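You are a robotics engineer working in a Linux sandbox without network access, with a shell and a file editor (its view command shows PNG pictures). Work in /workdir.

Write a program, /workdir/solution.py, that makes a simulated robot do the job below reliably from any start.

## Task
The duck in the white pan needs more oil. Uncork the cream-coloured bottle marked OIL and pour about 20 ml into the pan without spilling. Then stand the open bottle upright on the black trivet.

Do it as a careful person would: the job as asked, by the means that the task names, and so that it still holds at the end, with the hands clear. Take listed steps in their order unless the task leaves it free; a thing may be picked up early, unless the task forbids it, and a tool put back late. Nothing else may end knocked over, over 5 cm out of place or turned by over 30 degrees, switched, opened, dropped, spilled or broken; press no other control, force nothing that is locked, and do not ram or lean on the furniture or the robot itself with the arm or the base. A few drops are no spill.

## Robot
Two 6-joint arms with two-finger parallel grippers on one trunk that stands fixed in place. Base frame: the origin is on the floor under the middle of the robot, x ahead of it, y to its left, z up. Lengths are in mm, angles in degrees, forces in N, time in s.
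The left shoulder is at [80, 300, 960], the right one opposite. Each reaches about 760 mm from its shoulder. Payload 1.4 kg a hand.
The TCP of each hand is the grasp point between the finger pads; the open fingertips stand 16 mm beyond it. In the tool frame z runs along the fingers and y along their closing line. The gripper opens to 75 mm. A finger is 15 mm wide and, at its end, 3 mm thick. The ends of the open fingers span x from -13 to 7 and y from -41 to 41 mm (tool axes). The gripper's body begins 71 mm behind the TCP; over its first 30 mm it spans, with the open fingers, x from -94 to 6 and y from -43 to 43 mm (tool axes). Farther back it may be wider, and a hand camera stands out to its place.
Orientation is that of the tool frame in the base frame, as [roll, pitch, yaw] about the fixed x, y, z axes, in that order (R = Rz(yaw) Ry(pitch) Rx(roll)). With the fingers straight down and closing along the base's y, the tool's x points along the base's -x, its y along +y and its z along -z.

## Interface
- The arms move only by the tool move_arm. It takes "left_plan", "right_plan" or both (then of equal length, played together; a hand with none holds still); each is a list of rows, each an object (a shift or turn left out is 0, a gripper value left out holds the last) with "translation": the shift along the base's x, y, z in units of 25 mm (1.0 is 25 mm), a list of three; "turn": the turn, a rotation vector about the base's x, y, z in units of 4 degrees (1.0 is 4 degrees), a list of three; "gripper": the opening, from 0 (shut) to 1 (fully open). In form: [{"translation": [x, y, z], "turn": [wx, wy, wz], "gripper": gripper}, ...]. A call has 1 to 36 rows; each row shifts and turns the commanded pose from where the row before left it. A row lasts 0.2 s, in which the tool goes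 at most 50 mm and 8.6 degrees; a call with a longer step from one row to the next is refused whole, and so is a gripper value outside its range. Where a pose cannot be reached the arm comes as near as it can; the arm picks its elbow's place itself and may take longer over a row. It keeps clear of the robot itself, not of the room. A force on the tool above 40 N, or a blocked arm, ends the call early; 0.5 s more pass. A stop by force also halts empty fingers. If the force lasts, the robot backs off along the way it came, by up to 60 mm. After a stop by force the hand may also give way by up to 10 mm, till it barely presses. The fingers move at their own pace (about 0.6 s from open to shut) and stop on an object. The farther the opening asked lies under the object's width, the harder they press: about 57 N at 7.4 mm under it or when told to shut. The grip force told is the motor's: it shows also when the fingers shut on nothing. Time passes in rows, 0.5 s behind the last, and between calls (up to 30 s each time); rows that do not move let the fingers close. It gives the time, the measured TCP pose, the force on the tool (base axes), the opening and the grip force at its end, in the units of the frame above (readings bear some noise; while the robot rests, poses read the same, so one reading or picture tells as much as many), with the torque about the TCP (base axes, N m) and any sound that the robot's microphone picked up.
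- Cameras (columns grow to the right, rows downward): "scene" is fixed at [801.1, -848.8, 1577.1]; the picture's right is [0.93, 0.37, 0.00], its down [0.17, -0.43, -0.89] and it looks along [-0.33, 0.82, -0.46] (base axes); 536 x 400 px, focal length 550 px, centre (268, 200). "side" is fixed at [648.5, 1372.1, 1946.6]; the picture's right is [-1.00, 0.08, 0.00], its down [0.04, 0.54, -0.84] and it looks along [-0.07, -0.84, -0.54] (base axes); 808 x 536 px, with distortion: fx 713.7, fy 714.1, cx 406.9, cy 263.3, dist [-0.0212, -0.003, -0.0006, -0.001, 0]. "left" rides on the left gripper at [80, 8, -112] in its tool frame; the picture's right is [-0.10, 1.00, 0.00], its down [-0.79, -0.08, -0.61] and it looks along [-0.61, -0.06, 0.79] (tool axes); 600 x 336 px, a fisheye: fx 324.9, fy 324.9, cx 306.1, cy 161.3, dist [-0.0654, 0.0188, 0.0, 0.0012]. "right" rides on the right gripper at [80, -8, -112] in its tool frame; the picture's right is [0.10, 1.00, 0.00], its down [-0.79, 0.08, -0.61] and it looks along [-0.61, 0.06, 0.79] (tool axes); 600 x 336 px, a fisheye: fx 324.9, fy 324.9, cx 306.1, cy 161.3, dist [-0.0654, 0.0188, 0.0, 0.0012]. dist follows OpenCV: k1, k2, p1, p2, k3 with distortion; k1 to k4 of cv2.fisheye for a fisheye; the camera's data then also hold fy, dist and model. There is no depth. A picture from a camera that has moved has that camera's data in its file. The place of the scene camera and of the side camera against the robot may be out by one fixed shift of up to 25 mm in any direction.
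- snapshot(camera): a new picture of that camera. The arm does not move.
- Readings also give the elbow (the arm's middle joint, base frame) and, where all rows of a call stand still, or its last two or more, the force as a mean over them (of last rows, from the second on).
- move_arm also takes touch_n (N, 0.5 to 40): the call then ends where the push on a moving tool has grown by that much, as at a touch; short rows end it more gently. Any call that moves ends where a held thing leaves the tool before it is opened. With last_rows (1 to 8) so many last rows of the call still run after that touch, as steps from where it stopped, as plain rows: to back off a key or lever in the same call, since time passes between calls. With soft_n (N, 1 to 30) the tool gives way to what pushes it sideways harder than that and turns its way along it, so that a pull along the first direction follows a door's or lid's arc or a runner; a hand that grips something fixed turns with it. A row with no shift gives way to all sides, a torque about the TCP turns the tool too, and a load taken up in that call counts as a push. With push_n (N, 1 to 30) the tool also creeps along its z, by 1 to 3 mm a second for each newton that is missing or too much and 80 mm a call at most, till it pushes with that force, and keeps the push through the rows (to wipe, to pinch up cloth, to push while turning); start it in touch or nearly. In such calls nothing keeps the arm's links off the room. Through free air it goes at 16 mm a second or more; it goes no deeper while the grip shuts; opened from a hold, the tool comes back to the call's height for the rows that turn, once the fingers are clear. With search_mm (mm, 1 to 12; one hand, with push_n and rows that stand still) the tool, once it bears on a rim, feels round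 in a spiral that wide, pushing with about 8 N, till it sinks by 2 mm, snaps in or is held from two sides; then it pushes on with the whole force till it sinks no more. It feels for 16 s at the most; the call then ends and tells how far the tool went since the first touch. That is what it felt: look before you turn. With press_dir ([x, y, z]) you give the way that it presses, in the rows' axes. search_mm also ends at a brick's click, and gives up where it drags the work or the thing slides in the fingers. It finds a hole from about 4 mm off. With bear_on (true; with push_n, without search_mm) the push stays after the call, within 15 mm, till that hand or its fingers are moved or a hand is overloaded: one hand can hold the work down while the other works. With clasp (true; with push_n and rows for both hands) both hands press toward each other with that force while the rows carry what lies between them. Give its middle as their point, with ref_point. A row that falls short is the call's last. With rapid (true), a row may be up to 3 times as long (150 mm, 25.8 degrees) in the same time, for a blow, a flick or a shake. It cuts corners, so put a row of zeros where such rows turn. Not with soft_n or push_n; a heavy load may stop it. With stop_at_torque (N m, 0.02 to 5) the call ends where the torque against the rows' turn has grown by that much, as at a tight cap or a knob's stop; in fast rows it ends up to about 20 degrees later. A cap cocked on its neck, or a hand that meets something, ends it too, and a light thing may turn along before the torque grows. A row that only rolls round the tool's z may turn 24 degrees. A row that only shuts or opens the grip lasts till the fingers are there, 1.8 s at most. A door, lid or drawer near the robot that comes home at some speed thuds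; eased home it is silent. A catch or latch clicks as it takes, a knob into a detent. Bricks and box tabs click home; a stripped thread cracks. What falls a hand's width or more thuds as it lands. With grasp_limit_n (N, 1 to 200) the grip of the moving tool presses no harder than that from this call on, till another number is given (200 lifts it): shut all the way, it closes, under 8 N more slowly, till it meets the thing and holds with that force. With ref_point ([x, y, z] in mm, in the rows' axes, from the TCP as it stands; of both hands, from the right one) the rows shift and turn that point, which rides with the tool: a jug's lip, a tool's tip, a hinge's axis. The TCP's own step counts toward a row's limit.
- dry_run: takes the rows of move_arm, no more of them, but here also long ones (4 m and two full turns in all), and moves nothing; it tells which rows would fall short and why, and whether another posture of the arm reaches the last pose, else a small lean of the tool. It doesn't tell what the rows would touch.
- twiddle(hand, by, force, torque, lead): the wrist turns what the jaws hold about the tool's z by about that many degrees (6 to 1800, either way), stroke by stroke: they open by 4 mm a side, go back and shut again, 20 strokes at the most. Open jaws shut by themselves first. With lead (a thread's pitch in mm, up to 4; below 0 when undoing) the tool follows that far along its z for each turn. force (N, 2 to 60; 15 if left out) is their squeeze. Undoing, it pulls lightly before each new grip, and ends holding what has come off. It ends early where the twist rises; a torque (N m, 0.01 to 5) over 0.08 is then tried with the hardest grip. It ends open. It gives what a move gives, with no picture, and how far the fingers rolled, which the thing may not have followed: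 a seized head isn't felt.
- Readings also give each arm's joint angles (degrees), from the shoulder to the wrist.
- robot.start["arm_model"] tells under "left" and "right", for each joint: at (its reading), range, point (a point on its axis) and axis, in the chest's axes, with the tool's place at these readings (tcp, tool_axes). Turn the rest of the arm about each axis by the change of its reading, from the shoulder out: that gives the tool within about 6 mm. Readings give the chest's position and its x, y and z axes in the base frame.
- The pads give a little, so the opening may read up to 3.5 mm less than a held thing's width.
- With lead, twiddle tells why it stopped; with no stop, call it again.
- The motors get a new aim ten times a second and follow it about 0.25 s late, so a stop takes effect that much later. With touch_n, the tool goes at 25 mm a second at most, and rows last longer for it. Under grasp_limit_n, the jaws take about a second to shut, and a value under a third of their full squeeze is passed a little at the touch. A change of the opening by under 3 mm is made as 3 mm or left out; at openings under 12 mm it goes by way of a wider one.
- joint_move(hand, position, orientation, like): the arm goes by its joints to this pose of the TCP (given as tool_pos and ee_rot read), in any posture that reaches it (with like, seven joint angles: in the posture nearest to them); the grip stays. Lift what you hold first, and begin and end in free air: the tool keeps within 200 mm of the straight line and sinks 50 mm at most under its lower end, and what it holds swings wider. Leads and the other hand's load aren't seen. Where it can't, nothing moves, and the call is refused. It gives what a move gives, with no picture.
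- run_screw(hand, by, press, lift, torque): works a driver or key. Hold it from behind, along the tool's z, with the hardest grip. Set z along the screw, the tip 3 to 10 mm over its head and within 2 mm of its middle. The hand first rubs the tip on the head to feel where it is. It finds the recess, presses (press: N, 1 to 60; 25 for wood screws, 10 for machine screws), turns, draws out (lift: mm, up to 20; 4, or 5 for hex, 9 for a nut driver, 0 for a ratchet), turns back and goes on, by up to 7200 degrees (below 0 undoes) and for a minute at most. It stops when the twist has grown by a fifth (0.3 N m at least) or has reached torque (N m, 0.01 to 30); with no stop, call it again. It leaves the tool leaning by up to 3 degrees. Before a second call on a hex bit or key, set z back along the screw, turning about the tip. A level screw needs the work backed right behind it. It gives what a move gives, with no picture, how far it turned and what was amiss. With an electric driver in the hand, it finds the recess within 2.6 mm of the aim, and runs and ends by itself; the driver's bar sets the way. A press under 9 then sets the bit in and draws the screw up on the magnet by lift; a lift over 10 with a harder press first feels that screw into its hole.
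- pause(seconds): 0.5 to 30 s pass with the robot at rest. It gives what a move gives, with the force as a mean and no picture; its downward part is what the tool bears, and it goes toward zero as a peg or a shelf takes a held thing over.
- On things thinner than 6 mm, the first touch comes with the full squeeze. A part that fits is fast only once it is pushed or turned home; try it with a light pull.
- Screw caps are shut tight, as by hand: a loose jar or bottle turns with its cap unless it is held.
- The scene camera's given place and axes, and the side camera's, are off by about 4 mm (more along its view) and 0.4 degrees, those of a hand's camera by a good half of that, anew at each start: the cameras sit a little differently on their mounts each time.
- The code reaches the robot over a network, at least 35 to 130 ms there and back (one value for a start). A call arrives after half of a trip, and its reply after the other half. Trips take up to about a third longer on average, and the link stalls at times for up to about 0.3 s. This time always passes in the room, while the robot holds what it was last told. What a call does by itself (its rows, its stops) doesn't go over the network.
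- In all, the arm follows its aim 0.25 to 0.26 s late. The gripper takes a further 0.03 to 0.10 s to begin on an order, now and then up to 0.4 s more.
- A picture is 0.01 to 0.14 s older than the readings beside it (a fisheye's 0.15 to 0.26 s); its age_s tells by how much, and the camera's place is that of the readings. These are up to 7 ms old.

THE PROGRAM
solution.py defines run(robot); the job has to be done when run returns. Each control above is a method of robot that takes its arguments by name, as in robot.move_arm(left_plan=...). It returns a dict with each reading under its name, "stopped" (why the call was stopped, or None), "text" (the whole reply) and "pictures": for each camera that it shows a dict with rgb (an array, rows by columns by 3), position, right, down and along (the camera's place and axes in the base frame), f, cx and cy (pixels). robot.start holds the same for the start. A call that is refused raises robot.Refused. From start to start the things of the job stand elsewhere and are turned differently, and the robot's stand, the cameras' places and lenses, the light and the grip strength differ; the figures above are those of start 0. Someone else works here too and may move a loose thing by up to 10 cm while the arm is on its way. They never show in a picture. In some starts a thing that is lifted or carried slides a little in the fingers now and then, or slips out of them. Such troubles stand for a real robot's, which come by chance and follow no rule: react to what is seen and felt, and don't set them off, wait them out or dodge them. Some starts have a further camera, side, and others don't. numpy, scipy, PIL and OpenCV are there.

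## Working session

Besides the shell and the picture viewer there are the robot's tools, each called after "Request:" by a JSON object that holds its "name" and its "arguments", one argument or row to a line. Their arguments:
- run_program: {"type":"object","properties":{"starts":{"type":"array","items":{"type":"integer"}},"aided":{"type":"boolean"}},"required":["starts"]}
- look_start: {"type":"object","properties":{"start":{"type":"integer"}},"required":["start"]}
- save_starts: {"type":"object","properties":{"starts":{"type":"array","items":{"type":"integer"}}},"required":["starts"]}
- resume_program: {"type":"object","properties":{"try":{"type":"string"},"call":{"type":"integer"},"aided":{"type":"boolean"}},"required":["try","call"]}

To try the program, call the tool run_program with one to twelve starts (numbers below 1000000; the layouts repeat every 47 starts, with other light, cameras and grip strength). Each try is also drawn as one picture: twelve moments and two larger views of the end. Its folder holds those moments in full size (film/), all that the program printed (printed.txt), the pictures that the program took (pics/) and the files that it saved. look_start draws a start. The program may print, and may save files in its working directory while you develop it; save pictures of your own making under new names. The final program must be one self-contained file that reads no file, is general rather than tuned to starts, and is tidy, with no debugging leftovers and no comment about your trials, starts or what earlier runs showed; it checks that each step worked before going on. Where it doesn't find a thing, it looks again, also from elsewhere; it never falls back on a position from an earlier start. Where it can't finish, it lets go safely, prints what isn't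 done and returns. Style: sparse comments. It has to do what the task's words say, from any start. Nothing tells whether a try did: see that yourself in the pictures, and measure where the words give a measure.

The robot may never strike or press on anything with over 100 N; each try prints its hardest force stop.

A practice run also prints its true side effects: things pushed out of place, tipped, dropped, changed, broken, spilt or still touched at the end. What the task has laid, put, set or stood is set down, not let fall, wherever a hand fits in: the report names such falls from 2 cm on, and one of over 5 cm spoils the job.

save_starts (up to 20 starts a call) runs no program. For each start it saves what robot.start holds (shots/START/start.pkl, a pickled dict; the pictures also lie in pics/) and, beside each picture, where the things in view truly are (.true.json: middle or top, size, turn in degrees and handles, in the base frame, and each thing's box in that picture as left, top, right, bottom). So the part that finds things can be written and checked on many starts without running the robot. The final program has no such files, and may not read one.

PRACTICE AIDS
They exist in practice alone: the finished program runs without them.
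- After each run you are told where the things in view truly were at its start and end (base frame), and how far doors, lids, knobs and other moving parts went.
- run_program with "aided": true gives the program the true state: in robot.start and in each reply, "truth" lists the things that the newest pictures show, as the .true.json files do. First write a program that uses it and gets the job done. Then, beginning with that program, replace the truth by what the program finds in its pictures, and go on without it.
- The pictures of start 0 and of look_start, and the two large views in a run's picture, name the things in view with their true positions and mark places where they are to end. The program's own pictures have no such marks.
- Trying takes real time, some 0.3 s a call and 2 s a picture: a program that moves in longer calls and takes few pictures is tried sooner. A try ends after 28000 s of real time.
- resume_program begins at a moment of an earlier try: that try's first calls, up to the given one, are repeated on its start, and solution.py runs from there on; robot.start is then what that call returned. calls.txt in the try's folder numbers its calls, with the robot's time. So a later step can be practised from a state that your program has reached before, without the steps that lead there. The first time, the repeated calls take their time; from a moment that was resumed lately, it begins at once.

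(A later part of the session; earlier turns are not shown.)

```bash
cd /workdir && sed -n 600,835p solution.py
```

```text
            errors = {hand: difference(self.pose(hand), target) for hand, target in targets.items()}
            if attempt and all(np.linalg.norm(shift) < 3 and np.linalg.norm(turn) < 1 for shift, turn in errors.values()):
                break
            self.shift(pace, rest=int(exact), **errors)
        if exact and any(np.linalg.norm(self.pose(hand)[0] - target[0]) > 15 for hand, target in targets.items()):
            raise Trouble("a hand did not get where it should")

    def swing(self, **targets):
        """Move to the poses by turning the joints evenly, which keeps them off their limits."""
        paths = {}
        for hand, target in targets.items():
            chain, start, end = self.chain[hand], self.joints(hand), self.chain[hand].solve(target)
            if end is None:
                raise Trouble("a pose is out of reach")
            paths[hand] = lambda s, chain=chain, start=start, end=end: chain.forward(start + s * (end - start))[0]
        self.follow(paths, 1.0, 1)

    def strain(self, hand, force):
        return self.chain[hand].strain(self.joints(hand), force)

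    def grip(self, hand, opening):
        self.reading = self.robot.move_arm(**{hand + "_plan": [{"gripper": opening / 75}, {"translation": [0, 0, 0]}]})
        return self.gap(hand)

    def lower(self, hand, depth):
        """Go down in small steps till the hand no longer follows."""
        start, axes = self.pose(hand)
        heights = [start[2]]
        while start[2] - heights[-1] < depth:
            shift, turn = difference(self.pose(hand), (start, axes))
            self.shift(**{hand: (np.r_[0.7 * shift[:2], -6], 0.7 * turn)})
            heights.append(self.pose(hand)[0][2])
            if len(heights) > 4 and heights[-4] - heights[-1] < 6:
                return
        raise Trouble("nothing was met on the way down")


# ---------------------------------------------------------------- the job

class Job:
    """The right hand holds the bottle; the left draws the cork and lends its camera."""

    def __init__(self, robot):
        self.arms = Arms(robot)
        self.cameras = [name for name in robot.start["pictures"] if name not in self.arms.chain]
        self.trivet = self.pan = None
        self.rim = None  # the middle of the pan's rim in the right arm's readings
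        self.held = None  # the bottle's pose in the right hand
        self.cork = None  # the corked bottle's pose in the left hand
        self.stance = None  # the bottle's pose as the right arm read it while it stood on the counter
        self.skew = 0.0  # how much farther the right hand is rolled than it reads
        self.open = self.poured = False

    def vantage(self, hand, place, back, height=1110):
        """A pose from which the hand's camera looks down on a place."""
        chain = self.arms.chain[hand]
        outward = 1 if hand == "right" else -1
        headings = bearing(place - chain.shoulder) + outward * np.array([0, 15, 30, 45])
        poses = [(place * [1, 1, 0] - back * level(heading) + height * UP, hand_axes(heading, pitch))
                 for pitch in (58, 54, 50, 44) for heading in headings]
        return next((pose for pose in poses if chain.margin(pose) > 9), poses[-4])

    def survey(self):
        """Note where the fixed cameras see the trivet and the pan; gives the places where they see the bottle."""
        views = [self.arms.look(name) for name in self.cameras]
        trivets = [place for score, place in map(find_trivet, views) if score > 0.6]
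        pans = [place for score, place in map(find_pan, views) if score > 0.7]
        self.trivet = np.mean(trivets, 0) if trivets else self.trivet
        self.pan = np.mean(pans, 0) if pans else self.pan
        return [pose[0] for score, pose in sorted(map(search_bottle, views), key=lambda found: -found[0]) if score > 0.3]

    def home_in(self, hand, bottle, aim, measure, tolerance):
        """Move to aim(bottle) and look, till the hand is where it should be; gives the bottle as last seen."""
        for attempt in range(4):
            self.arms.go(0.6, True, **{hand: aim(bottle)})
            score, bottle = measure(self.arms.look(hand), bottle)
            if score < 0.4:
                break
            if np.linalg.norm(aim(bottle)[0] - self.arms.pose(hand)[0]) < tolerance + 1.5 * attempt:
                return bottle
        return None

    # ------------------------------------------------------------ taking and setting down the bottle

    def find_bottle(self):
        arms = self.arms
        elsewhere = [(np.array([470, y, 0]), 1160) for y in (-150, 50, -350)]
        for place, height in [(place, 1110) for place in self.survey()] + elsewhere:
            for _ in range(3):
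                arms.swing(right=self.vantage("right", place, 150, height))
                score, bottle = search_bottle(arms.look("right"))
                if score < 0.33:
                    break
                if apart(bottle[0], place) < 50 and height == 1110:
                    return bottle
                place, height = bottle[0], 1110
        raise Trouble("the bottle was not found")

    def take_bottle(self):
        for _ in range(5):
            place, axes = self.find_bottle()
            yaw = bearing(axes[:, 0])
            bottle = place, rotation(yaw * UP)
            if self.grasp(bottle, max(yaw + np.arange(0, 360, 90), key=lambda heading: self.ease(bottle, heading))):
                return
        raise Trouble("the bottle could not be taken")

    def ease(self, bottle, heading):
        chain = self.arms.chain["right"]
        if level(heading) @ unit(bottle[0] - chain.shoulder) < 0.3:
            return -100
        over_trivet = self.trivet is not None and apart(bottle[0] - 130 * level(heading), self.trivet) < TRIVET_RADIUS + 35
        return chain.margin(*(approach(bottle, heading, stage) for stage in (OVER, BEFORE, NEAR, GRIP))) - 20 * over_trivet

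    def sight(self, view, guess):
        return measure_open(view, guess) if self.open else measure_corked(view, guess, 50, (0, 90), 4)

    def grasp(self, bottle, heading):
        arms = self.arms
        arms.go(right=approach(bottle, heading, OVER))
        if self.sight(arms.look("right"), bottle)[0] < 0.4:
            return False
        seen = self.home_in("right", bottle, lambda seen: approach(seen, heading, BEFORE), self.sight, 15)
        if seen is None:
            arms.go(0.6, right=approach(bottle, heading, OVER))
            return False
        arms.go(0.6, True, right=approach(seen, heading, NEAR))
        return self.pick_up(seen, heading)

    def pick_up(self, bottle, heading):
        """With the open hand at the standing bottle: grip and lift it, or else withdraw."""
        arms = self.arms
        seen = self.home_in("right", bottle, lambda seen: approach(seen, heading, GRIP),
                            lambda view, guess: measure_close(view, BOTTLE, guess), 4)
        if seen and 39 < arms.grip("right", 0) < 52:
            self.held = inverse(hold(*GRIP, 90 * (arms.gap("right") > 45.7)))
            self.check_hold()
            self.stance = self.bottle()
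            self.skew = np.degrees((UP - self.stance[1][:, 2]) @ arms.pose("right")[1][:, 1])
            with suppress(Stopped):
                arms.play({"right": arms.strain("right", UP)}, [0, BOTTLE_WEIGHT])
                arms.shift(0.5, right=(90 * UP, np.zeros(3)))
                if self.holding():
                    return True
            self.lower_bottle()
            self.held = None
        arms.grip("right", 75)
        self.withdraw(seen or bottle, heading)
        return False

    def withdraw(self, bottle, heading):
        for stage in (NEAR, BEFORE, OVER):
            place, axes = approach(bottle, heading, stage)
            self.arms.go(0.6, right=(np.r_[place[:2], max(place[2], self.arms.pose("right")[0][2])], axes))

    def holding(self, width=37):
        """Whether the right hand has the bottle by its body, or by any part over the given width."""
        return self.held is not None and self.arms.gap("right") > width

    def check_hold(self):
        """See how the bottle sits in the hand."""
        if not self.holding(15):
            raise Trouble("the bottle has slipped out of the hand")
        if not self.holding():
            self.held = compose(self.held, ((inverse(self.held)[0][2] - NECK_HEIGHT) * UP, np.eye(3)))
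        score, held = measure_held(self.arms.look("right"), self.held)
        if score > 0.35:
            self.held = held

    def held_well(self, slide):
        """Whether it has slid no more than this, and the oil will miss the lower finger and be seen."""
        self.check_hold()
        x, _, z = self.held[0] + LIP_HEIGHT * self.held[1][:, 2]
        return inverse(self.held)[0][2] < GRIP[1] + slide and 0.93 * z - x > 40 and 80 - x < 1.51 * (z + 112)

    def secure(self, slide=10):
        """Take the bottle, or grip it anew if it sits badly."""
        if not self.holding(15):
            self.arms.grip("right", 75)
            self.take_bottle()
        elif not self.held_well(slide):
            self.regrip()

    def regrip(self):
        bottle, heading = self.stand_on_counter()
        if not self.pick_up(bottle, heading):
            self.take_again(bottle, heading)

    def take_again(self, bottle, heading):
        if not any(self.grasp(bottle, heading) for _ in range(4)):
            raise Trouble("the bottle could not be gripped anew")

    def bottle(self):
        return compose(self.arms.pose("right"), self.held)

    def upright(self, heading):
        """The axes that the right arm reads for the truly upright bottle, with the hand at this heading."""
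        return rotation((heading - bearing(self.stance[1] @ self.held[1][2])) * UP) @ self.stance[1]

    def over(self, foot, height):
        """The hand's pose with the bottle upright, this high over a place."""
        heading, sag = bearing(foot - self.arms.chain["right"].shoulder), self.stance[0][2] - COUNTER_Z
        return compose((foot + (sag + height) * UP, self.upright(heading)), inverse(self.held))

    def lower_bottle(self):
        if self.holding(15):
            with suppress(Stopped):
                self.arms.lower("right", 130)

    def release_bottle(self):
        """Let go of the bottle that stands; gives its pose and the hand's heading."""
        arms = self.arms
        arms.play({"right": arms.strain("right", -UP)}, [0, 0.4 * BOTTLE_WEIGHT])
        heading = bearing(arms.pose("right")[1][:, 2])
        bottle, self.held = (self.bottle()[0], self.upright(heading)), None
        arms.grip("right", 75)
        return bottle, heading

    def stand_on_counter(self):
        foot = np.r_[self.stance[0][:2], COUNTER_Z]
        if self.trivet is not None:
            foot[1] = min(foot[1], self.trivet[1] - 2 * TRIVET_RADIUS)
        self.arms.go(0.8, right=self.over(foot, 110))
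        with suppress(Stopped):
            self.arms.go(0.6, True, right=self.over(foot, 25))
        self.lower_bottle()
        return self.release_bottle()

    # ------------------------------------------------------------ the cork

    def uncork(self):
        arms = self.arms
        low = {hand: arms.pose(hand) for hand in arms.chain if arms.pose(hand)[0][2] < 1000}
        if low:
            arms.go(**{hand: (place * [1, 1, 0] + 1030 * UP, axes) for hand, (place, axes) in low.items()})
        station = np.array([400.0, -90, 1178]), rotation(29 * level(235))  # where both arms pull with little friction
```

Request:
{"name": "run_program", "arguments": {
  "starts": [1026,1027,1028,1029,1030,1031,1032,1033,1034,1035,1036,1037]
}}

```text
start 1026: the program ran to its end; ended at 220 s after 275 calls; force stops 0; side effects: none; picture: runs/102_start1026/film.png
truly, at the start (base frame, mm): oil bottle middle [507.0, -112.0, 976.0], turned 134.0 degrees; shallow casserole pan middle [770.0, -60.0, 934.0], turned -90.0 degrees; trivet top [469.0, 82.0, 918.0], turned 85.0 degrees; trivet middle [469.0, 82.0, 909.0], turned 85.0 degrees; hob power key middle [624.0, 60.0, 905.0], slid to -0.0 (shut 0.0, open 2.0); top drawer unit drawer middle [640.0, 400.0, 777.0], slid to 0.0 (shut 0.0, open 635.0); slotted turner middle [758.0, 267.0, 916.0], turned -2.0 degrees; cork stopper middle [507.0, -112.0, 1055.0], turned 134.0 degrees; steel mixing bowl middle [715.0, 450.0, 950.0], turned -90.0 degrees; minus key middle [624.0, 15.0, 905.0], slid to -0.0 (shut 0.0, open 2.0)
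truly, at the end (base frame, mm): oil bottle middle [509.0, -115.0, 976.0], turned 112.0 degrees; shallow casserole pan middle [770.0, -60.0, 934.0], turned -90.0 degrees; trivet top [469.0, 82.0, 918.0], turned 85.0 degrees; cork stopper middle [491.0, 282.0, 913.0], turned -90.0 degrees; trivet middle [469.0, 82.0, 909.0], turned 85.0 degrees; middle zone key middle [624.0, -145.0, 905.0], slid to -0.0 (shut 0.0, open 2.0); right zone key middle [624.0, -200.0, 905.0], slid to -0.0 (shut 0.0, open 2.0); left zone key middle [624.0, -90.0, 905.0], slid to -0.0 (shut 0.0, open 2.0); plus key middle [624.0, -25.0, 905.0], slid to -0.0 (shut 0.0, open 2.0); duck piece middle [665.0, -86.0, 921.0], turned -90.0 degrees; duck piece middle [680.0, -140.0, 921.0], turned -90.0 degrees; minus key middle [624.0, 15.0, 905.0], slid to -0.0 (shut 0.0, open 2.0); duck piece middle [690.0, -104.0, 923.0], turned -90.0 degrees; duck piece middle [685.0, -57.0, 919.0], turned -90.0 degrees; duck piece middle [704.0, -158.0, 924.0], turned -90.0 degrees; duck piece middle [704.0, -120.0, 920.0], turned -90.0 degrees
truly, parts that move: hob power key slides from 0 (shut) to 2 (open) mm: -0 at the start, -0 to -0 on the way, -0 at the end; top drawer unit drawer slides from 0 (shut) to 635 (open) mm: 0 at the start, 0 to 0 on the way, 0 at the end; minus key slides from 0 (shut) to 2 (open) mm: -0 at the start, -0 to -0 on the way, -0 at the end; middle zone key slides from 0 (shut) to 2 (open) mm: -0 at the start, -0 to -0 on the way, -0 at the end; right zone key slides from 0 (shut) to 2 (open) mm: -0 at the start, -0 to -0 on the way, -0 at the end; left zone key slides from 0 (shut) to 2 (open) mm: -0 at the start, -0 to -0 on the way, -0 at the end; plus key slides from 0 (shut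) to 2 (open) mm: -0 at the start, -0 to -0 on the way, -0 at the end
Not done: stand the bottle on the trivet (the bottle could not be brought onto the trivet).

start 1027: the program ran to its end; ended at 157 s after 236 calls; force stops 0; side effects: duck was pushed out of place; duck was pushed out of place; duck was pushed out of place; picture: runs/102_start1027/film.png
truly, at the start (base frame, mm): oil bottle middle [426.0, -53.0, 976.0], turned -26.0 degrees; shallow casserole pan middle [770.0, -10.0, 934.0], turned -90.0 degrees; trivet top [404.0, 234.0, 918.0], turned -9.0 degrees; trivet middle [404.0, 234.0, 909.0], turned -9.0 degrees; cork stopper middle [426.0, -53.0, 1055.0], turned -26.0 degrees; hob power key middle [624.0, 110.0, 905.0], slid to -0.0 (shut 0.0, open 2.0); minus key middle [624.0, 65.0, 905.0], slid to -0.0 (shut 0.0, open 2.0); slotted turner middle [758.0, 317.0, 916.0], turned -2.0 degrees; plus key middle [624.0, 25.0, 905.0], slid to -0.0 (shut 0.0, open 2.0); top drawer unit drawer middle [640.0, 450.0, 777.0], slid to 0.0 (shut 0.0, open 635.0)
truly, at the end (base frame, mm): oil bottle middle [414.0, 242.0, 994.0], turned -32.0 degrees; shallow casserole pan middle [770.0, -10.0, 934.0], turned -90.0 degrees; trivet top [404.0, 234.0, 918.0], turned -9.0 degrees; trivet middle [404.0, 234.0, 909.0], turned -9.0 degrees; cork stopper middle [437.0, 438.0, 912.0], turned 135.0 degrees; hob power key middle [624.0, 110.0, 905.0], slid to -0.0 (shut 0.0, open 2.0); minus key middle [624.0, 65.0, 905.0], slid to -0.0 (shut 0.0, open 2.0); plus key middle [624.0, 25.0, 905.0], slid to -0.0 (shut 0.0, open 2.0); duck piece middle [674.0, 59.0, 923.0], turned -113.0 degrees; duck piece middle [698.0, 93.0, 924.0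], turned -90.0 degrees; duck piece middle [708.0, 67.0, 920.0], turned -87.0 degrees; duck piece middle [702.0, 34.0, 921.0], turned -93.0 degrees; duck piece middle [729.0, 102.0, 925.0], turned -90.0 degrees; duck piece middle [688.0, -30.0, 926.0], turned 12.0 degrees; middle zone key middle [624.0, -95.0, 905.0], slid to -0.0 (shut 0.0, open 2.0); duck piece middle [707.0, -7.0, 926.0], turned 111.0 degrees
truly, parts that move: hob power key slides from 0 (shut) to 2 (open) mm: -0 at the start, -0 to -0 on the way, -0 at the end; minus key slides from 0 (shut) to 2 (open) mm: -0 at the start, -0 to -0 on the way, -0 at the end; plus key slides from 0 (shut) to 2 (open) mm: -0 at the start, -0 to -0 on the way, -0 at the end; top drawer unit drawer slides from 0 (shut) to 635 (open) mm: 0 at the start, 0 to 0 on the way, 0 at the end; right zone key slides from 0 (shut) to 2 (open) mm: -0 at the start, -0 to -0 on the way, -0 at the end; middle zone key slides from 0 (shut) to 2 (open) mm: -0 at the start, -0 to -0 on the way, -0 at the end; left zone key slides from 0 (shut) to 2 (open) mm: -0 at the start, -0 to -0 on the way, -0 at the end

start 1028: the program ran to its end; ended at 181 s after 266 calls; force stops 0; side effects: none; picture: runs/102_start1028/film.png
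truly, at the start (base frame, mm): oil bottle middle [495.0, -110.0, 976.0], turned 134.0 degrees; shallow casserole pan middle [770.0, -160.0, 934.0], turned -90.0 degrees; trivet top [432.0, 129.0, 918.0], turned -164.0 degrees; trivet middle [432.0, 129.0, 909.0], turned -164.0 degrees; steel mixing bowl middle [715.0, 350.0, 950.0], turned -90.0 degrees; top drawer unit drawer middle [640.0, 300.0, 777.0], slid to 0.0 (shut 0.0, open 635.0); cork stopper middle [495.0, -110.0, 1055.0], turned 134.0 degrees; right zone key middle [624.0, -300.0, 905.0], slid to -0.0 (shut 0.0, open 2.0)
truly, at the end (base frame, mm): oil bottle middle [443.0, 133.0, 994.0], turned 138.0 degrees; shallow casserole pan middle [770.0, -160.0, 934.0], turned -90.0 degrees; trivet top [432.0, 129.0, 918.0], turned -164.0 degrees; trivet middle [432.0, 129.0, 909.0], turned -164.0 degrees; cork stopper middle [459.0, 341.0, 913.0], turned -84.0 degrees; hob power key middle [624.0, -40.0, 905.0], slid to -0.0 (shut 0.0, open 2.0); minus key middle [624.0, -85.0, 905.0], slid to -0.0 (shut 0.0, open 2.0); plus key middle [624.0, -125.0, 905.0], slid to -0.0 (shut 0.0, open 2.0); duck piece middle [668.0, -96.0, 924.0], turned -90.0 degrees; duck piece middle [698.0, -57.0, 924.0], turned -90.0 degrees; duck piece middle [691.0, -94.0, 920.0], turned -90.0 degrees; duck piece middle [706.0, -84.0, 920.0], turned -90.0 degrees; left zone key middle [624.0, -190.0, 905.0], slid to -0.0 (shut 0.0, open 2.0); slotted turner middle [758.0, 167.0, 916.0], turned -2.0 degrees; duck piece middle [729.0, -48.0, 925.0], turned -90.0 degrees; duck piece middle [685.0, -157.0, 919.0], turned -90.0 degrees
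truly, parts that move: top drawer unit drawer slides from 0 (shut) to 635 (open) mm: 0 at the start, 0 to 0 on the way, 0 at the end; right zone key slides from 0 (shut) to 2 (open) mm: -0 at the start, -0 to -0 on the way, -0 at the end; left zone key slides from 0 (shut) to 2 (open) mm: -0 at the start, -0 to -0 on the way, -0 at the end; plus key slides from 0 (shut) to 2 (open) mm: -0 at the start, -0 to -0 on the way, -0 at the end; middle zone key slides from 0 (shut) to 2 (open) mm: -0 at the start, -0 to -0 on the way, -0 at the end; minus key slides from 0 (shut) to 2 (open) mm: -0 at the start, -0 to -0 on the way, -0 at the end; hob power key slides from 0 (shut) to 2 (open) mm: -0 at the start, -0 to -0 on the way, -0 at the end

start 1029: the program ran to its end; ended at 165 s after 251 calls; force stops 0; side effects: none; picture: runs/102_start1029/film.png
truly, at the start (base frame, mm): oil bottle middle [477.0, -104.0, 976.0], turned -32.0 degrees; shallow casserole pan middle [770.0, -60.0, 934.0], turned -90.0 degrees; trivet top [440.0, 187.0, 918.0], turned 89.0 degrees; trivet middle [440.0, 187.0, 909.0], turned 89.0 degrees; hob power key middle [624.0, 60.0, 905.0], slid to -0.0 (shut 0.0, open 2.0); cork stopper middle [477.0, -104.0, 1055.0], turned -32.0 degrees; top drawer unit drawer middle [640.0, 400.0, 777.0], slid to 0.0 (shut 0.0, open 635.0); slotted turner middle [758.0, 267.0, 916.0], turned -2.0 degrees; steel mixing bowl middle [715.0, 450.0, 950.0], turned -90.0 degrees
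truly, at the end (base frame, mm): oil bottle middle [430.0, 199.0, 994.0], turned -39.0 degrees; shallow casserole pan middle [770.0, -60.0, 934.0], turned -90.0 degrees; trivet top [440.0, 187.0, 918.0], turned 89.0 degrees; trivet middle [440.0, 187.0, 909.0], turned 89.0 degrees; cork stopper middle [457.0, 390.0, 913.0], turned 99.0 degrees; hob power key middle [624.0, 60.0, 905.0], slid to -0.0 (shut 0.0, open 2.0); minus key middle [624.0, 15.0, 905.0], slid to -0.0 (shut 0.0, open 2.0); plus key middle [624.0, -25.0, 905.0], slid to -0.0 (shut 0.0, open 2.0); duck piece middle [668.0, 4.0, 924.0], turned -90.0 degrees; duck piece middle [698.0, 43.0, 924.0], turned -91.0 degrees; duck piece middle [691.0, 6.0, 920.0], turned -90.0 degrees; duck piece middle [706.0, 16.0, 920.0], turned -90.0 degrees; duck piece middle [685.0, -57.0, 919.0], turned -90.0 degrees; duck piece middle [665.0, -86.0, 921.0], turned -90.0 degrees; duck piece middle [729.0, 52.0, 925.0], turned -90.0 degrees; middle zone key middle [624.0, -145.0, 905.0], slid to -0.0 (shut 0.0, open 2.0)
truly, parts that move: hob power key slides from 0 (shut) to 2 (open) mm: -0 at the start, -0 to -0 on the way, -0 at the end; top drawer unit drawer slides from 0 (shut) to 635 (open) mm: 0 at the start, 0 to 0 on the way, 0 at the end; middle zone key slides from 0 (shut) to 2 (open) mm: -0 at the start, -0 to -0 on the way, -0 at the end; right zone key slides from 0 (shut) to 2 (open) mm: -0 at the start, -0 to -0 on the way, -0 at the end; left zone key slides from 0 (shut) to 2 (open) mm: -0 at the start, -0 to -0 on the way, -0 at the end; plus key slides from 0 (shut) to 2 (open) mm: -0 at the start, -0 to -0 on the way, -0 at the end; minus key slides from 0 (shut) to 2 (open) mm: -0 at the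 start, -0 to -0 on the way, -0 at the end

start 1030: the program ran to its end; ended at 190 s after 319 calls; force stops 0; side effects: none; picture: runs/102_start1030/film.png
truly, at the start (base frame, mm): oil bottle middle [442.0, -184.0, 976.0], turned -162.0 degrees; shallow casserole pan middle [770.0, -60.0, 934.0], turned -90.0 degrees; trivet top [438.0, 134.0, 918.0], turned 41.0 degrees; trivet middle [438.0, 134.0, 909.0], turned 41.0 degrees; cork stopper middle [442.0, -184.0, 1055.0], turned -162.0 degrees; hob power key middle [624.0, 60.0, 905.0], slid to -0.0 (shut 0.0, open 2.0); top drawer unit drawer middle [640.0, 400.0, 777.0], slid to 0.0 (shut 0.0, open 635.0); slotted turner middle [758.0, 267.0, 916.0], turned -2.0 degrees; steel mixing bowl middle [715.0, 450.0, 950.0], turned -90.0 degrees; minus key middle [624.0, 15.0, 905.0], slid to -0.0 (shut 0.0, open 2.0)
truly, at the end (base frame, mm): oil bottle middle [441.0, 126.0, 994.0], turned -131.0 degrees; shallow casserole pan middle [770.0, -60.0, 934.0], turned -90.0 degrees; trivet top [438.0, 134.0, 918.0], turned 41.0 degrees; trivet middle [438.0, 134.0, 909.0], turned 41.0 degrees; cork stopper middle [466.0, 378.0, 913.0], turned 11.0 degrees; hob power key middle [624.0, 60.0, 905.0], slid to -0.0 (shut 0.0, open 2.0); minus key middle [624.0, 15.0, 905.0], slid to -0.0 (shut 0.0, open 2.0); plus key middle [624.0, -25.0, 905.0], slid to -0.0 (shut 0.0, open 2.0); left zone key middle [624.0, -90.0, 905.0], slid to -0.0 (shut 0.0, open 2.0); duck piece middle [668.0, 4.0, 924.0], turned -90.0 degrees; duck piece middle [691.0, 6.0, 920.0], turned -90.0 degrees; duck piece middle [665.0, -86.0, 921.0], turned -90.0 degrees; duck piece middle [685.0, -57.0, 919.0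], turned -90.0 degrees; middle zone key middle [624.0, -145.0, 905.0], slid to -0.0 (shut 0.0, open 2.0); duck piece middle [706.0, 16.0, 920.0], turned -90.0 degrees; duck piece middle [690.0, -104.0, 923.0], turned -90.0 degrees
truly, parts that move: hob power key slides from 0 (shut) to 2 (open) mm: -0 at the start, -0 to -0 on the way, -0 at the end; top drawer unit drawer slides from 0 (shut) to 635 (open) mm: 0 at the start, 0 to 0 on the way, 0 at the end; minus key slides from 0 (shut) to 2 (open) mm: -0 at the start, -0 to -0 on the way, -0 at the end; right zone key slides from 0 (shut) to 2 (open) mm: -0 at the start, -0 to -0 on the way, -0 at the end; middle zone key slides from 0 (shut) to 2 (open) mm: -0 at the start, -0 to -0 on the way, -0 at the end; left zone key slides from 0 (shut) to 2 (open) mm: -0 at the start, -0 to -0 on the way, -0 at the end; plus key slides from 0 (shut) to 2 (open) mm: -0 at the start, -0 to -0 on the way, -0 at the end

start 1031: the program ran to its end; ended at 172 s after 258 calls; force stops 0; side effects: none; picture: runs/102_start1031/film.png
truly, at the start (base frame, mm): oil bottle middle [485.0, -102.0, 976.0], turned 115.0 degrees; shallow casserole pan middle [770.0, 40.0, 934.0], turned -90.0 degrees; trivet top [480.0, 192.0, 918.0], turned 63.0 degrees; trivet middle [480.0, 192.0, 909.0], turned 63.0 degrees; hob power key middle [624.0, 160.0, 905.0], slid to -0.0 (shut 0.0, open 2.0); minus key middle [624.0, 115.0, 905.0], slid to -0.0 (shut 0.0, open 2.0); plus key middle [624.0, 75.0, 905.0], slid to -0.0 (shut 0.0, open 2.0); duck piece middle [668.0, 104.0, 924.0], turned -90.0 degrees; duck piece middle [698.0, 143.0, 924.0], turned -90.0 degrees; slotted turner middle [758.0, 367.0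, 916.0], turned -2.0 degrees; cork stopper middle [485.0, -102.0, 1055.0], turned 115.0 degrees; duck piece middle [691.0, 106.0, 920.0], turned -90.0 degrees
truly, at the end (base frame, mm): oil bottle middle [476.0, 208.0, 994.0], turned 143.0 degrees; shallow casserole pan middle [770.0, 40.0, 934.0], turned -90.0 degrees; trivet top [480.0, 192.0, 918.0], turned 63.0 degrees; trivet middle [480.0, 192.0, 909.0], turned 63.0 degrees; minus key middle [624.0, 115.0, 905.0], slid to -0.0 (shut 0.0, open 2.0); hob power key middle [624.0, 160.0, 905.0], slid to -0.0 (shut 0.0, open 2.0); plus key middle [624.0, 75.0, 905.0], slid to -0.0 (shut 0.0, open 2.0); cork stopper middle [474.0, 402.0, 913.0], turned -73.0 degrees; left zone key middle [624.0, 10.0, 905.0], slid to -0.0 (shut 0.0, open 2.0); duck piece middle [667.0, 103.0, 924.0], turned -93.0 degrees; duck piece middle [668.0, 14.0, 920.0], turned -122.0 degrees; duck piece middle [690.0, 115.0, 920.0], turned -76.0 degrees; duck piece middle [698.0, 143.0, 924.0], turned -89.0 degrees; middle zone key middle [624.0, -45.0, 905.0], slid to -0.0 (shut 0.0, open 2.0); duck piece middle [703.0, 51.0, 926.0], turned -47.0 degrees; duck piece middle [689.0, 15.0, 924.0], turned 80.0 degrees
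truly, parts that move: hob power key slides from 0 (shut) to 2 (open) mm: -0 at the start, -0 to -0 on the way, -0 at the end; minus key slides from 0 (shut) to 2 (open) mm: -0 at the start, -0 to -0 on the way, -0 at the end; plus key slides from 0 (shut) to 2 (open) mm: -0 at the start, -0 to -0 on the way, -0 at the end; right zone key slides from 0 (shut) to 2 (open) mm: -0 at the start, -0 to -0 on the way, -0 at the end; middle zone key slides from 0 (shut) to 2 (open) mm: -0 at the start, -0 to -0 on the way, -0 at the end; left zone key slides from 0 (shut) to 2 (open) mm: -0 at the start, -0 to -0 on the way, -0 at the end; top pan drawer unit pan drawer slides from 0 (shut) to 635 (open) mm: 0 at the start, 0 to 0 on the way, 0 at the end; top drawer unit drawer slides from 0 (shut) to 635 (open) mm: 0 at the start, 0 to 0 on the way, 0 at the end

start 1032: the program ran to its end; ended at 191 s after 313 calls; force stops 0; side effects: none; picture: runs/102_start1032/film.png
truly, at the start (base frame, mm): oil bottle middle [549.0, -188.0, 976.0], turned 3.0 degrees; shallow casserole pan middle [770.0, -110.0, 934.0], turned -90.0 degrees; trivet top [448.0, 117.0, 918.0], turned 67.0 degrees; trivet middle [448.0, 117.0, 909.0], turned 67.0 degrees; cork stopper middle [549.0, -188.0, 1055.0], turned 3.0 degrees; top drawer unit drawer middle [640.0, 350.0, 777.0], slid to 0.0 (shut 0.0, open 635.0); steel mixing bowl middle [715.0, 400.0, 950.0], turned -90.0 degrees; slotted turner middle [758.0, 217.0, 916.0], turned -2.0 degrees; hob power key middle [624.0, 10.0, 905.0], slid to -0.0 (shut 0.0, open 2.0)
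truly, at the end (base frame, mm): oil bottle middle [451.0, 112.0, 994.0], turned 45.0 degrees; shallow casserole pan middle [770.0, -110.0, 934.0], turned -90.0 degrees; trivet top [448.0, 117.0, 918.0], turned 67.0 degrees; trivet middle [448.0, 117.0, 909.0], turned 67.0 degrees; cork stopper middle [464.0, 315.0, 913.0], turned -177.0 degrees; hob power key middle [624.0, 10.0, 905.0], slid to -0.0 (shut 0.0, open 2.0); minus key middle [624.0, -35.0, 905.0], slid to -0.0 (shut 0.0, open 2.0); plus key middle [624.0, -75.0, 905.0], slid to -0.0 (shut 0.0, open 2.0); duck piece middle [668.0, -46.0, 924.0], turned -90.0 degrees; left zone key middle [624.0, -140.0, 905.0], slid to -0.0 (shut 0.0, open 2.0); duck piece middle [698.0, -7.0, 924.0], turned -91.0 degrees; duck piece middle [691.0, -44.0, 920.0], turned -90.0 degrees; duck piece middle [706.0, -34.0, 920.0], turned -90.0 degrees; duck piece middle [685.0, -107.0, 919.0], turned -90.0 degrees; duck piece middle [665.0, -136.0, 921.0], turned -90.0 degrees; duck piece middle [729.0, 2.0, 925.0], turned -90.0 degrees
truly, parts that move: top drawer unit drawer slides from 0 (shut) to 635 (open) mm: 0 at the start, 0 to 0 on the way, 0 at the end; hob power key slides from 0 (shut) to 2 (open) mm: -0 at the start, -0 to -0 on the way, -0 at the end; right zone key slides from 0 (shut) to 2 (open) mm: -0 at the start, -0 to -0 on the way, -0 at the end; middle zone key slides from 0 (shut) to 2 (open) mm: -0 at the start, -0 to -0 on the way, -0 at the end; left zone key slides from 0 (shut) to 2 (open) mm: -0 at the start, -0 to -0 on the way, -0 at the end; plus key slides from 0 (shut) to 2 (open) mm: -0 at the start, -0 to -0 on the way, -0 at the end; minus key slides from 0 (shut) to 2 (open) mm: -0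 at the start, -0 to -0 on the way, -0 at the end

start 1033: the program ran to its end; ended at 182 s after 282 calls; force stops 0; side effects: none; picture: runs/102_start1033/film.png
truly, at the start (base frame, mm): oil bottle middle [427.0, -117.0, 976.0], turned -130.0 degrees; shallow casserole pan middle [770.0, -10.0, 934.0], turned -90.0 degrees; trivet top [443.0, 105.0, 918.0], turned 157.0 degrees; trivet middle [443.0, 105.0, 909.0], turned 157.0 degrees; hob power key middle [624.0, 110.0, 905.0], slid to -0.0 (shut 0.0, open 2.0); cork stopper middle [427.0, -117.0, 1055.0], turned -130.0 degrees; minus key middle [624.0, 65.0, 905.0], slid to -0.0 (shut 0.0, open 2.0); slotted turner middle [758.0, 317.0, 916.0], turned -2.0 degrees; top drawer unit drawer middle [640.0, 450.0, 777.0], slid to 0.0 (shut 0.0, open 635.0)
truly, at the end (base frame, mm): oil bottle middle [426.0, 112.0, 994.0], turned -131.0 degrees; shallow casserole pan middle [770.0, -10.0, 934.0], turned -90.0 degrees; trivet top [443.0, 105.0, 918.0], turned 157.0 degrees; trivet middle [443.0, 105.0, 909.0], turned 157.0 degrees; cork stopper middle [442.0, 300.0, 913.0], turned 1.0 degrees; plus key middle [624.0, 25.0, 905.0], slid to -0.0 (shut 0.0, open 2.0); minus key middle [624.0, 65.0, 905.0], slid to -0.0 (shut 0.0, open 2.0); hob power key middle [624.0, 110.0, 905.0], slid to -0.0 (shut 0.0, open 2.0); left zone key middle [624.0, -40.0, 905.0], slid to -0.0 (shut 0.0, open 2.0); duck piece middle [668.0, 54.0, 924.0], turned -90.0 degrees; middle zone key middle [624.0, -95.0, 905.0], slid to -0.0 (shut 0.0, open 2.0); duck piece middle [665.0, -36.0, 921.0], turned -91.0 degrees; duck piece middle [685.0, -6.0, 919.0], turned -88.0 degrees; duck piece middle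 [691.0, 56.0, 920.0], turned -90.0 degrees; right zone key middle [624.0, -150.0, 905.0], slid to -0.0 (shut 0.0, open 2.0); duck piece middle [698.0, 93.0, 924.0], turned -90.0 degrees
truly, parts that move: hob power key slides from 0 (shut) to 2 (open) mm: -0 at the start, -0 to -0 on the way, -0 at the end; minus key slides from 0 (shut) to 2 (open) mm: -0 at the start, -0 to -0 on the way, -0 at the end; top drawer unit drawer slides from 0 (shut) to 635 (open) mm: 0 at the start, 0 to 0 on the way, 0 at the end; right zone key slides from 0 (shut) to 2 (open) mm: -0 at the start, -0 to -0 on the way, -0 at the end; middle zone key slides from 0 (shut) to 2 (open) mm: -0 at the start, -0 to -0 on the way, -0 at the end; left zone key slides from 0 (shut) to 2 (open) mm: -0 at the start, -0 to -0 on the way, -0 at the end; plus key slides from 0 (shut) to 2 (open) mm: -0 at the start, -0 to -0 on the way, -0 at the end

start 1034: the program ran to its end; ended at 283 s after 379 calls; force stops 0; side effects: none; picture: runs/102_start1034/film.png
truly, at the start (base frame, mm): oil bottle middle [420.0, -154.0, 976.0], turned 37.0 degrees; shallow casserole pan middle [770.0, -60.0, 934.0], turned -90.0 degrees; trivet top [430.0, 206.0, 918.0], turned -119.0 degrees; trivet middle [430.0, 206.0, 909.0], turned -119.0 degrees; cork stopper middle [420.0, -154.0, 1055.0], turned 37.0 degrees; hob power key middle [624.0, 60.0, 905.0], slid to -0.0 (shut 0.0, open 2.0); top drawer unit drawer middle [640.0, 400.0, 777.0], slid to 0.0 (shut 0.0, open 635.0); slotted turner middle [758.0, 267.0, 916.0], turned -2.0 degrees; steel mixing bowl middle [715.0, 450.0, 950.0], turned -90.0 degrees; minus key middle [624.0, 15.0, 905.0], slid to -0.0 (shut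 0.0, open 2.0)
truly, at the end (base frame, mm): oil bottle middle [437.0, 196.0, 994.0], turned 52.0 degrees; shallow casserole pan middle [770.0, -60.0, 934.0], turned -90.0 degrees; trivet top [430.0, 206.0, 918.0], turned -119.0 degrees; trivet middle [430.0, 206.0, 909.0], turned -119.0 degrees; hob power key middle [624.0, 60.0, 905.0], slid to -0.0 (shut 0.0, open 2.0); cork stopper middle [478.0, 441.0, 912.0], turned -109.0 degrees; minus key middle [624.0, 15.0, 905.0], slid to -0.0 (shut 0.0, open 2.0); plus key middle [624.0, -25.0, 905.0], slid to -0.0 (shut 0.0, open 2.0); duck piece middle [668.0, 4.0, 924.0], turned -90.0 degrees; duck piece middle [698.0, 43.0, 924.0], turned -91.0 degrees; duck piece middle [691.0, 6.0, 920.0], turned -90.0 degrees; left zone key middle [624.0, -90.0, 905.0], slid to -0.0 (shut 0.0, open 2.0); duck piece middle [706.0, 16.0, 920.0], turned -90.0 degrees; duck piece middle [729.0, 52.0, 925.0], turned -90.0 degrees; duck piece middle [685.0, -57.0, 919.0], turned -90.0 degrees; duck piece middle [665.0, -86.0, 921.0], turned -90.0 degrees
truly, parts that move: hob power key slides from 0 (shut) to 2 (open) mm: -0 at the start, -0 to -0 on the way, -0 at the end; top drawer unit drawer slides from 0 (shut) to 635 (open) mm: 0 at the start, 0 to 0 on the way, 0 at the end; minus key slides from 0 (shut) to 2 (open) mm: -0 at the start, -0 to -0 on the way, -0 at the end; right zone key slides from 0 (shut) to 2 (open) mm: -0 at the start, -0 to -0 on the way, -0 at the end; middle zone key slides from 0 (shut) to 2 (open) mm: -0 at the start, -0 to -0 on the way, -0 at the end; left zone key slides from 0 (shut) to 2 (open) mm: -0 at the start, -0 to -0 on the way, -0 at the end; plus key slides from 0 (shut) to 2 (open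) mm: -0 at the start, -0 to -0 on the way, -0 at the end

start 1035: the program ran to its end; ended at 199 s after 298 calls; force stops 1, the hardest at 40 N; side effects: none; picture: runs/102_start1035/film.png
truly, at the start (base frame, mm): oil bottle middle [414.0, -125.0, 976.0], turned -96.0 degrees; shallow casserole pan middle [770.0, -110.0, 934.0], turned -90.0 degrees; trivet top [418.0, 130.0, 918.0], turned 164.0 degrees; trivet middle [418.0, 130.0, 909.0], turned 164.0 degrees; cork stopper middle [414.0, -125.0, 1055.0], turned -96.0 degrees; top drawer unit drawer middle [640.0, 350.0, 777.0], slid to 0.0 (shut 0.0, open 635.0); steel mixing bowl middle [715.0, 400.0, 950.0], turned -90.0 degrees; slotted turner middle [758.0, 217.0, 916.0], turned -2.0 degrees; hob power key middle [624.0, 10.0, 905.0], slid to -0.0 (shut 0.0, open 2.0)
truly, at the end (base frame, mm): oil bottle middle [408.0, 142.0, 994.0], turned -39.0 degrees; shallow casserole pan middle [770.0, -110.0, 934.0], turned -90.0 degrees; trivet top [418.0, 130.0, 918.0], turned 164.0 degrees; trivet middle [418.0, 130.0, 909.0], turned 164.0 degrees; cork stopper middle [426.0, 336.0, 913.0], turned 96.0 degrees; hob power key middle [624.0, 10.0, 905.0], slid to -0.0 (shut 0.0, open 2.0); minus key middle [624.0, -35.0, 905.0], slid to -0.0 (shut 0.0, open 2.0); plus key middle [624.0, -75.0, 905.0], slid to -0.0 (shut 0.0, open 2.0); duck piece middle [668.0, -46.0, 924.0], turned -90.0 degrees; duck piece middle [698.0, -7.0, 924.0], turned -91.0 degrees; left zone key middle [624.0, -140.0, 905.0], slid to -0.0 (shut 0.0, open 2.0); duck piece middle [691.0, -44.0, 920.0], turned -90.0 degrees; duck piece middle [706.0, -34.0, 920.0], turned -90.0 degrees; duck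 piece middle [684.0, -114.0, 922.0], turned -98.0 degrees; duck piece middle [665.0, -136.0, 921.0], turned -90.0 degrees; duck piece middle [729.0, 2.0, 925.0], turned -90.0 degrees
truly, parts that move: top drawer unit drawer slides from 0 (shut) to 635 (open) mm: 0 at the start, 0 to 0 on the way, 0 at the end; hob power key slides from 0 (shut) to 2 (open) mm: -0 at the start, -0 to -0 on the way, -0 at the end; left zone key slides from 0 (shut) to 2 (open) mm: -0 at the start, -0 to -0 on the way, -0 at the end; middle zone key slides from 0 (shut) to 2 (open) mm: -0 at the start, -0 to -0 on the way, -0 at the end; right zone key slides from 0 (shut) to 2 (open) mm: -0 at the start, -0 to -0 on the way, -0 at the end; plus key slides from 0 (shut) to 2 (open) mm: -0 at the start, -0 to -0 on the way, -0 at the end; minus key slides from 0 (shut) to 2 (open) mm: -0 at the start, -0 to -0 on the way, -0 at the end

start 1036: the program ran to its end; ended at 163 s after 266 calls; force stops 0; side effects: none; picture: runs/102_start1036/film.png
truly, at the start (base frame, mm): oil bottle middle [441.0, -26.0, 976.0], turned 151.0 degrees; shallow casserole pan middle [770.0, -60.0, 934.0], turned -90.0 degrees; trivet top [417.0, 137.0, 918.0], turned 106.0 degrees; trivet middle [417.0, 137.0, 909.0], turned 106.0 degrees; cork stopper middle [441.0, -26.0, 1055.0], turned 151.0 degrees; hob power key middle [624.0, 60.0, 905.0], slid to -0.0 (shut 0.0, open 2.0); top drawer unit drawer middle [640.0, 400.0, 777.0], slid to 0.0 (shut 0.0, open 635.0); slotted turner middle [758.0, 267.0, 916.0], turned -2.0 degrees; steel mixing bowl middle [715.0, 450.0, 950.0], turned -90.0 degrees; minus key middle [624.0, 15.0, 905.0], slid to -0.0 (shut 0.0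, open 2.0)
truly, at the end (base frame, mm): oil bottle middle [418.0, 145.0, 994.0], turned 142.0 degrees; shallow casserole pan middle [770.0, -60.0, 934.0], turned -90.0 degrees; trivet top [417.0, 137.0, 918.0], turned 106.0 degrees; trivet middle [417.0, 137.0, 909.0], turned 106.0 degrees; cork stopper middle [439.0, 343.0, 913.0], turned -87.0 degrees; hob power key middle [624.0, 60.0, 905.0], slid to -0.0 (shut 0.0, open 2.0); minus key middle [624.0, 15.0, 905.0], slid to -0.0 (shut 0.0, open 2.0); plus key middle [624.0, -25.0, 905.0], slid to -0.0 (shut 0.0, open 2.0); duck piece middle [667.0, 0.0, 923.0], turned -109.0 degrees; left zone key middle [624.0, -90.0, 905.0], slid to -0.0 (shut 0.0, open 2.0); duck piece middle [698.0, 43.0, 924.0], turned -91.0 degrees; duck piece middle [696.0, -7.0, 922.0], turned -118.0 degrees; duck piece middle [668.0, -84.0, 921.0], turned -74.0 degrees; duck piece middle [691.0, -52.0, 929.0], turned -123.0 degrees; middle zone key middle [624.0, -145.0, 905.0], slid to -0.0 (shut 0.0, open 2.0); duck piece middle [710.0, 24.0, 920.0], turned -80.0 degrees
truly, parts that move: hob power key slides from 0 (shut) to 2 (open) mm: -0 at the start, -0 to -0 on the way, -0 at the end; top drawer unit drawer slides from 0 (shut) to 635 (open) mm: 0 at the start, 0 to 0 on the way, 0 at the end; minus key slides from 0 (shut) to 2 (open) mm: -0 at the start, -0 to -0 on the way, -0 at the end; left zone key slides from 0 (shut) to 2 (open) mm: -0 at the start, -0 to -0 on the way, -0 at the end; middle zone key slides from 0 (shut) to 2 (open) mm: -0 at the start, -0 to -0 on the way, -0 at the end; right zone key slides from 0 (shut) to 2 (open) mm: -0 at the start, -0 to -0 on the way, -0 at the end; plus key slides from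 0 (shut) to 2 (open) mm: -0 at the start, -0 to -0 on the way, -0 at the end

start 1037: the program ran to its end; ended at 185 s after 311 calls; force stops 0; side effects: none; picture: runs/102_start1037/film.png
truly, at the start (base frame, mm): oil bottle middle [480.0, -133.0, 976.0], turned 20.0 degrees; shallow casserole pan middle [770.0, -60.0, 934.0], turned -90.0 degrees; trivet top [421.0, 147.0, 918.0], turned -53.0 degrees; trivet middle [421.0, 147.0, 909.0], turned -53.0 degrees; cork stopper middle [480.0, -133.0, 1055.0], turned 20.0 degrees; top drawer unit drawer middle [640.0, 400.0, 777.0], slid to 0.0 (shut 0.0, open 635.0); slotted turner middle [758.0, 267.0, 916.0], turned -2.0 degrees; steel mixing bowl middle [715.0, 450.0, 950.0], turned -90.0 degrees
truly, at the end (base frame, mm): oil bottle middle [414.0, 145.0, 994.0], turned 53.0 degrees; shallow casserole pan middle [770.0, -60.0, 934.0], turned -90.0 degrees; trivet top [421.0, 147.0, 918.0], turned -53.0 degrees; trivet middle [421.0, 147.0, 909.0], turned -53.0 degrees; cork stopper middle [437.0, 348.0, 913.0], turned -173.0 degrees; hob power key middle [624.0, 60.0, 905.0], slid to -0.0 (shut 0.0, open 2.0); minus key middle [624.0, 15.0, 905.0], slid to -0.0 (shut 0.0, open 2.0); plus key middle [624.0, -25.0, 905.0], slid to -0.0 (shut 0.0, open 2.0); duck piece middle [668.0, 4.0, 924.0], turned -90.0 degrees; left zone key middle [624.0, -90.0, 905.0], slid to -0.0 (shut 0.0, open 2.0); duck piece middle [691.0, 6.0, 920.0], turned -90.0 degrees; duck piece middle [698.0, 43.0, 924.0], turned -90.0 degrees; duck piece middle [665.0, -86.0, 921.0], turned -90.0 degrees; duck piece middle [685.0, -57.0, 919.0], turned -90.0 degrees; middle zone key middle [624.0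, -145.0, 905.0], slid to -0.0 (shut 0.0, open 2.0); duck piece middle [706.0, 16.0, 920.0], turned -90.0 degrees
truly, parts that move: top drawer unit drawer slides from 0 (shut) to 635 (open) mm: 0 at the start, 0 to 0 on the way, 0 at the end; right zone key slides from 0 (shut) to 2 (open) mm: -0 at the start, -0 to -0 on the way, -0 at the end; middle zone key slides from 0 (shut) to 2 (open) mm: -0 at the start, -0 to -0 on the way, -0 at the end; left zone key slides from 0 (shut) to 2 (open) mm: -0 at the start, -0 to -0 on the way, -0 at the end; plus key slides from 0 (shut) to 2 (open) mm: -0 at the start, -0 to -0 on the way, -0 at the end; minus key slides from 0 (shut) to 2 (open) mm: -0 at the start, -0 to -0 on the way, -0 at the end; hob power key slides from 0 (shut) to 2 (open) mm: -0 at the start, -0 to -0 on the way, -0 at the end
```

View /workdir/runs/102_start1026/film.png

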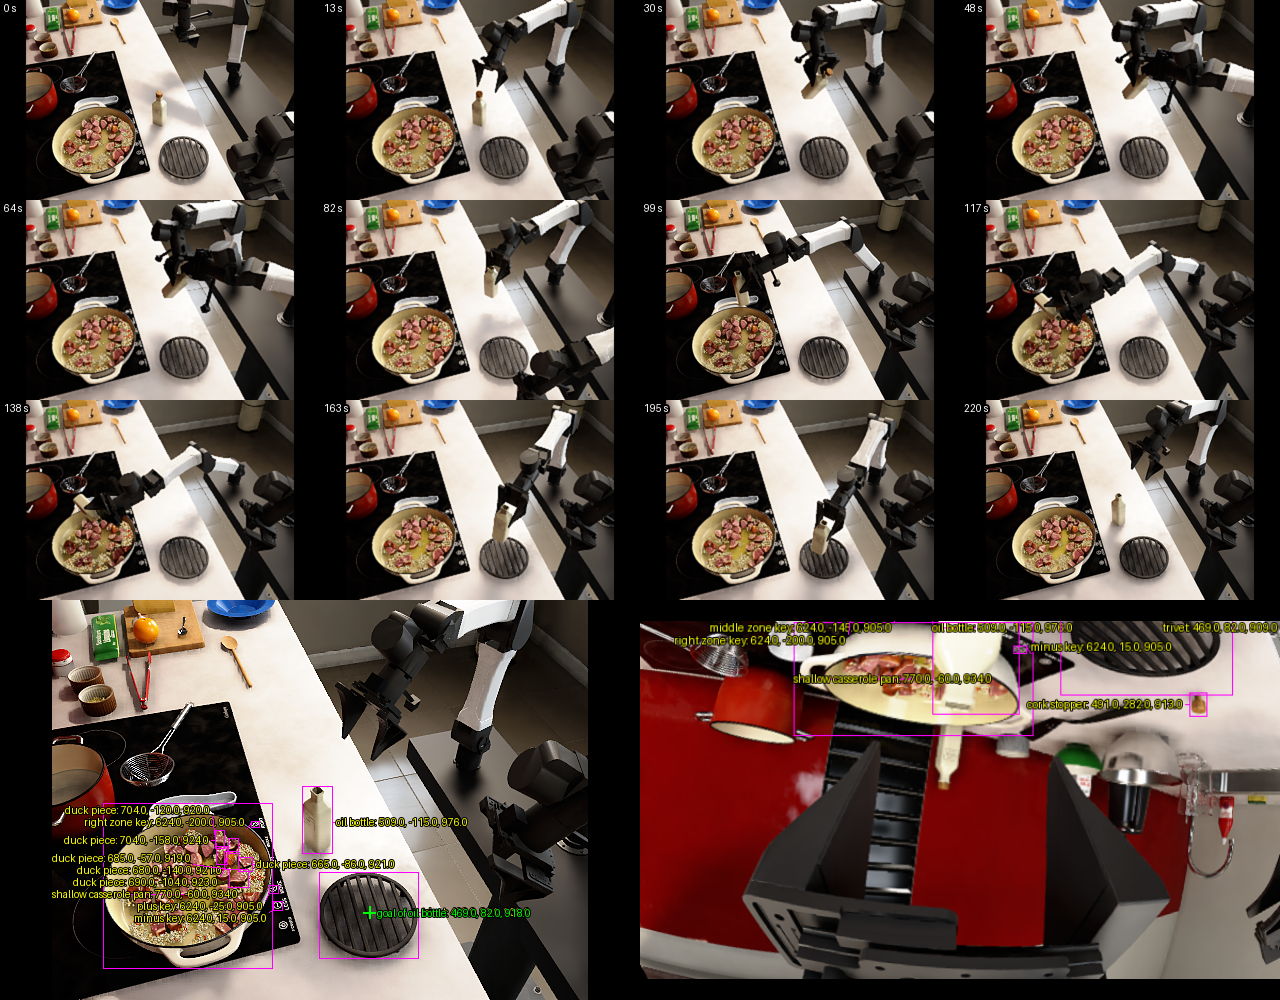

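```bash
cd /workdir && ls runs/102_start1026 && cat runs/102_start1026/printed.txt && tail -n 110 runs/102_start1026/calls.txt | cut -c1-220; ls runs/102_start1026/pics | tail -40
```

```text
calls.txt
film
film.png
pics
printed.txt
solution.py
Not done: stand the bottle on the trivet (the bottle could not be brought onto the trivet).
166 133.1 s snapshot
167 134.3 s move_arm
168 134.3 s snapshot
169 134.4 s snapshot
170 134.5 s snapshot
171 134.7 s snapshot
172 134.8 s snapshot
173 135.9 s move_arm
174 136.0 s snapshot
175 136.1 s snapshot
176 136.2 s snapshot
177 136.3 s snapshot
178 136.4 s snapshot
179 137.6 s move_arm
180 137.6 s snapshot
181 137.8 s snapshot
182 137.9 s snapshot
183 138.2 s snapshot
184 138.3 s snapshot
185 139.4 s move_arm
186 139.5 s snapshot
187 139.6 s snapshot
188 139.7 s snapshot
189 139.8 s snapshot
190 139.9 s snapshot
191 141.1 s move_arm
192 141.1 s snapshot
193 141.2 s snapshot
194 141.4 s snapshot
195 141.5 s snapshot
196 141.6 s snapshot
197 142.8 s pause
198 146.5 s move_arm
199 146.6 s snapshot
200 146.8 s snapshot
201 149.3 s move_arm
202 149.4 s snapshot
203 151.5 s move_arm
204 151.6 s snapshot
205 152.7 s move_arm
206 153.5 s move_arm
207 154.2 s move_arm
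208 155.0 s move_arm
209 155.8 s move_arm
210 156.5 s move_arm
211 156.6 s snapshot
212 158.8 s move_arm
213 161.0 s move_arm
214 161.1 s snapshot
215 161.3 s snapshot
216 163.4 s move_arm
217 163.5 s snapshot
218 165.4 s move_arm
219 166.4 s move_arm
220 166.4 s snapshot
221 167.6 s move_arm
222 168.4 s move_arm
223 169.2 s move_arm
224 169.9 s move_arm
225 170.7 s move_arm
226 171.4 s move_arm
227 171.6 s snapshot
228 173.8 s move_arm
229 175.9 s move_arm
230 176.0 s snapshot
231 176.2 s snapshot
232 178.3 s move_arm
233 178.4 s snapshot
234 180.3 s move_arm
235 181.3 s move_arm
236 181.3 s snapshot
237 182.6 s move_arm
238 183.3 s move_arm
239 184.1 s move_arm
240 184.9 s move_arm
241 185.6 s move_arm
242 185.7 s snapshot
243 187.9 s move_arm
244 190.1 s move_arm
245 190.1 s snapshot
246 190.3 s snapshot
247 192.6 s move_arm
248 192.7 s snapshot
249 194.7 s move_arm
250 195.6 s move_arm
251 195.8 s snapshot
252 196.9 s move_arm
253 197.7 s move_arm
254 198.4 s move_arm
255 199.2 s move_arm
256 199.9 s move_arm
257 200.7 s move_arm
258 200.8 s snapshot
259 203.0 s move_arm
260 204.9 s move_arm
261 205.0 s snapshot
262 206.4 s move_arm
263 208.1 s move_arm
264 209.5 s move_arm
265 210.3 s move_arm
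266 211.1 s move_arm
267 211.8 s move_arm
268 212.6 s move_arm
269 213.5 s move_arm
270 214.2 s move_arm
271 215.0 s move_arm
272 216.2 s move_arm
273 217.5 s move_arm
274 219.1 s move_arm
275 220.4 s move_arm
223_left.json
223_left.png
225_right.json
225_right.png
227_left.json
227_left.png
235_left.json
235_left.png
238_right.json
238_right.png
239_left.json
239_left.png
242_right.json
242_right.png
245_left.json
245_left.png
252_left.json
252_left.png
256_right.json
256_right.png
257_left.json
257_left.png
259_right.json
259_right.png
262_left.json
262_left.png
269_left.json
269_left.png
272_right.json
272_right.png
273_left.json
273_left.png
275_right.json
275_right.png
279_left.json
279_left.png
286_left.json
286_left.png
290_right.json
290_right.png
```

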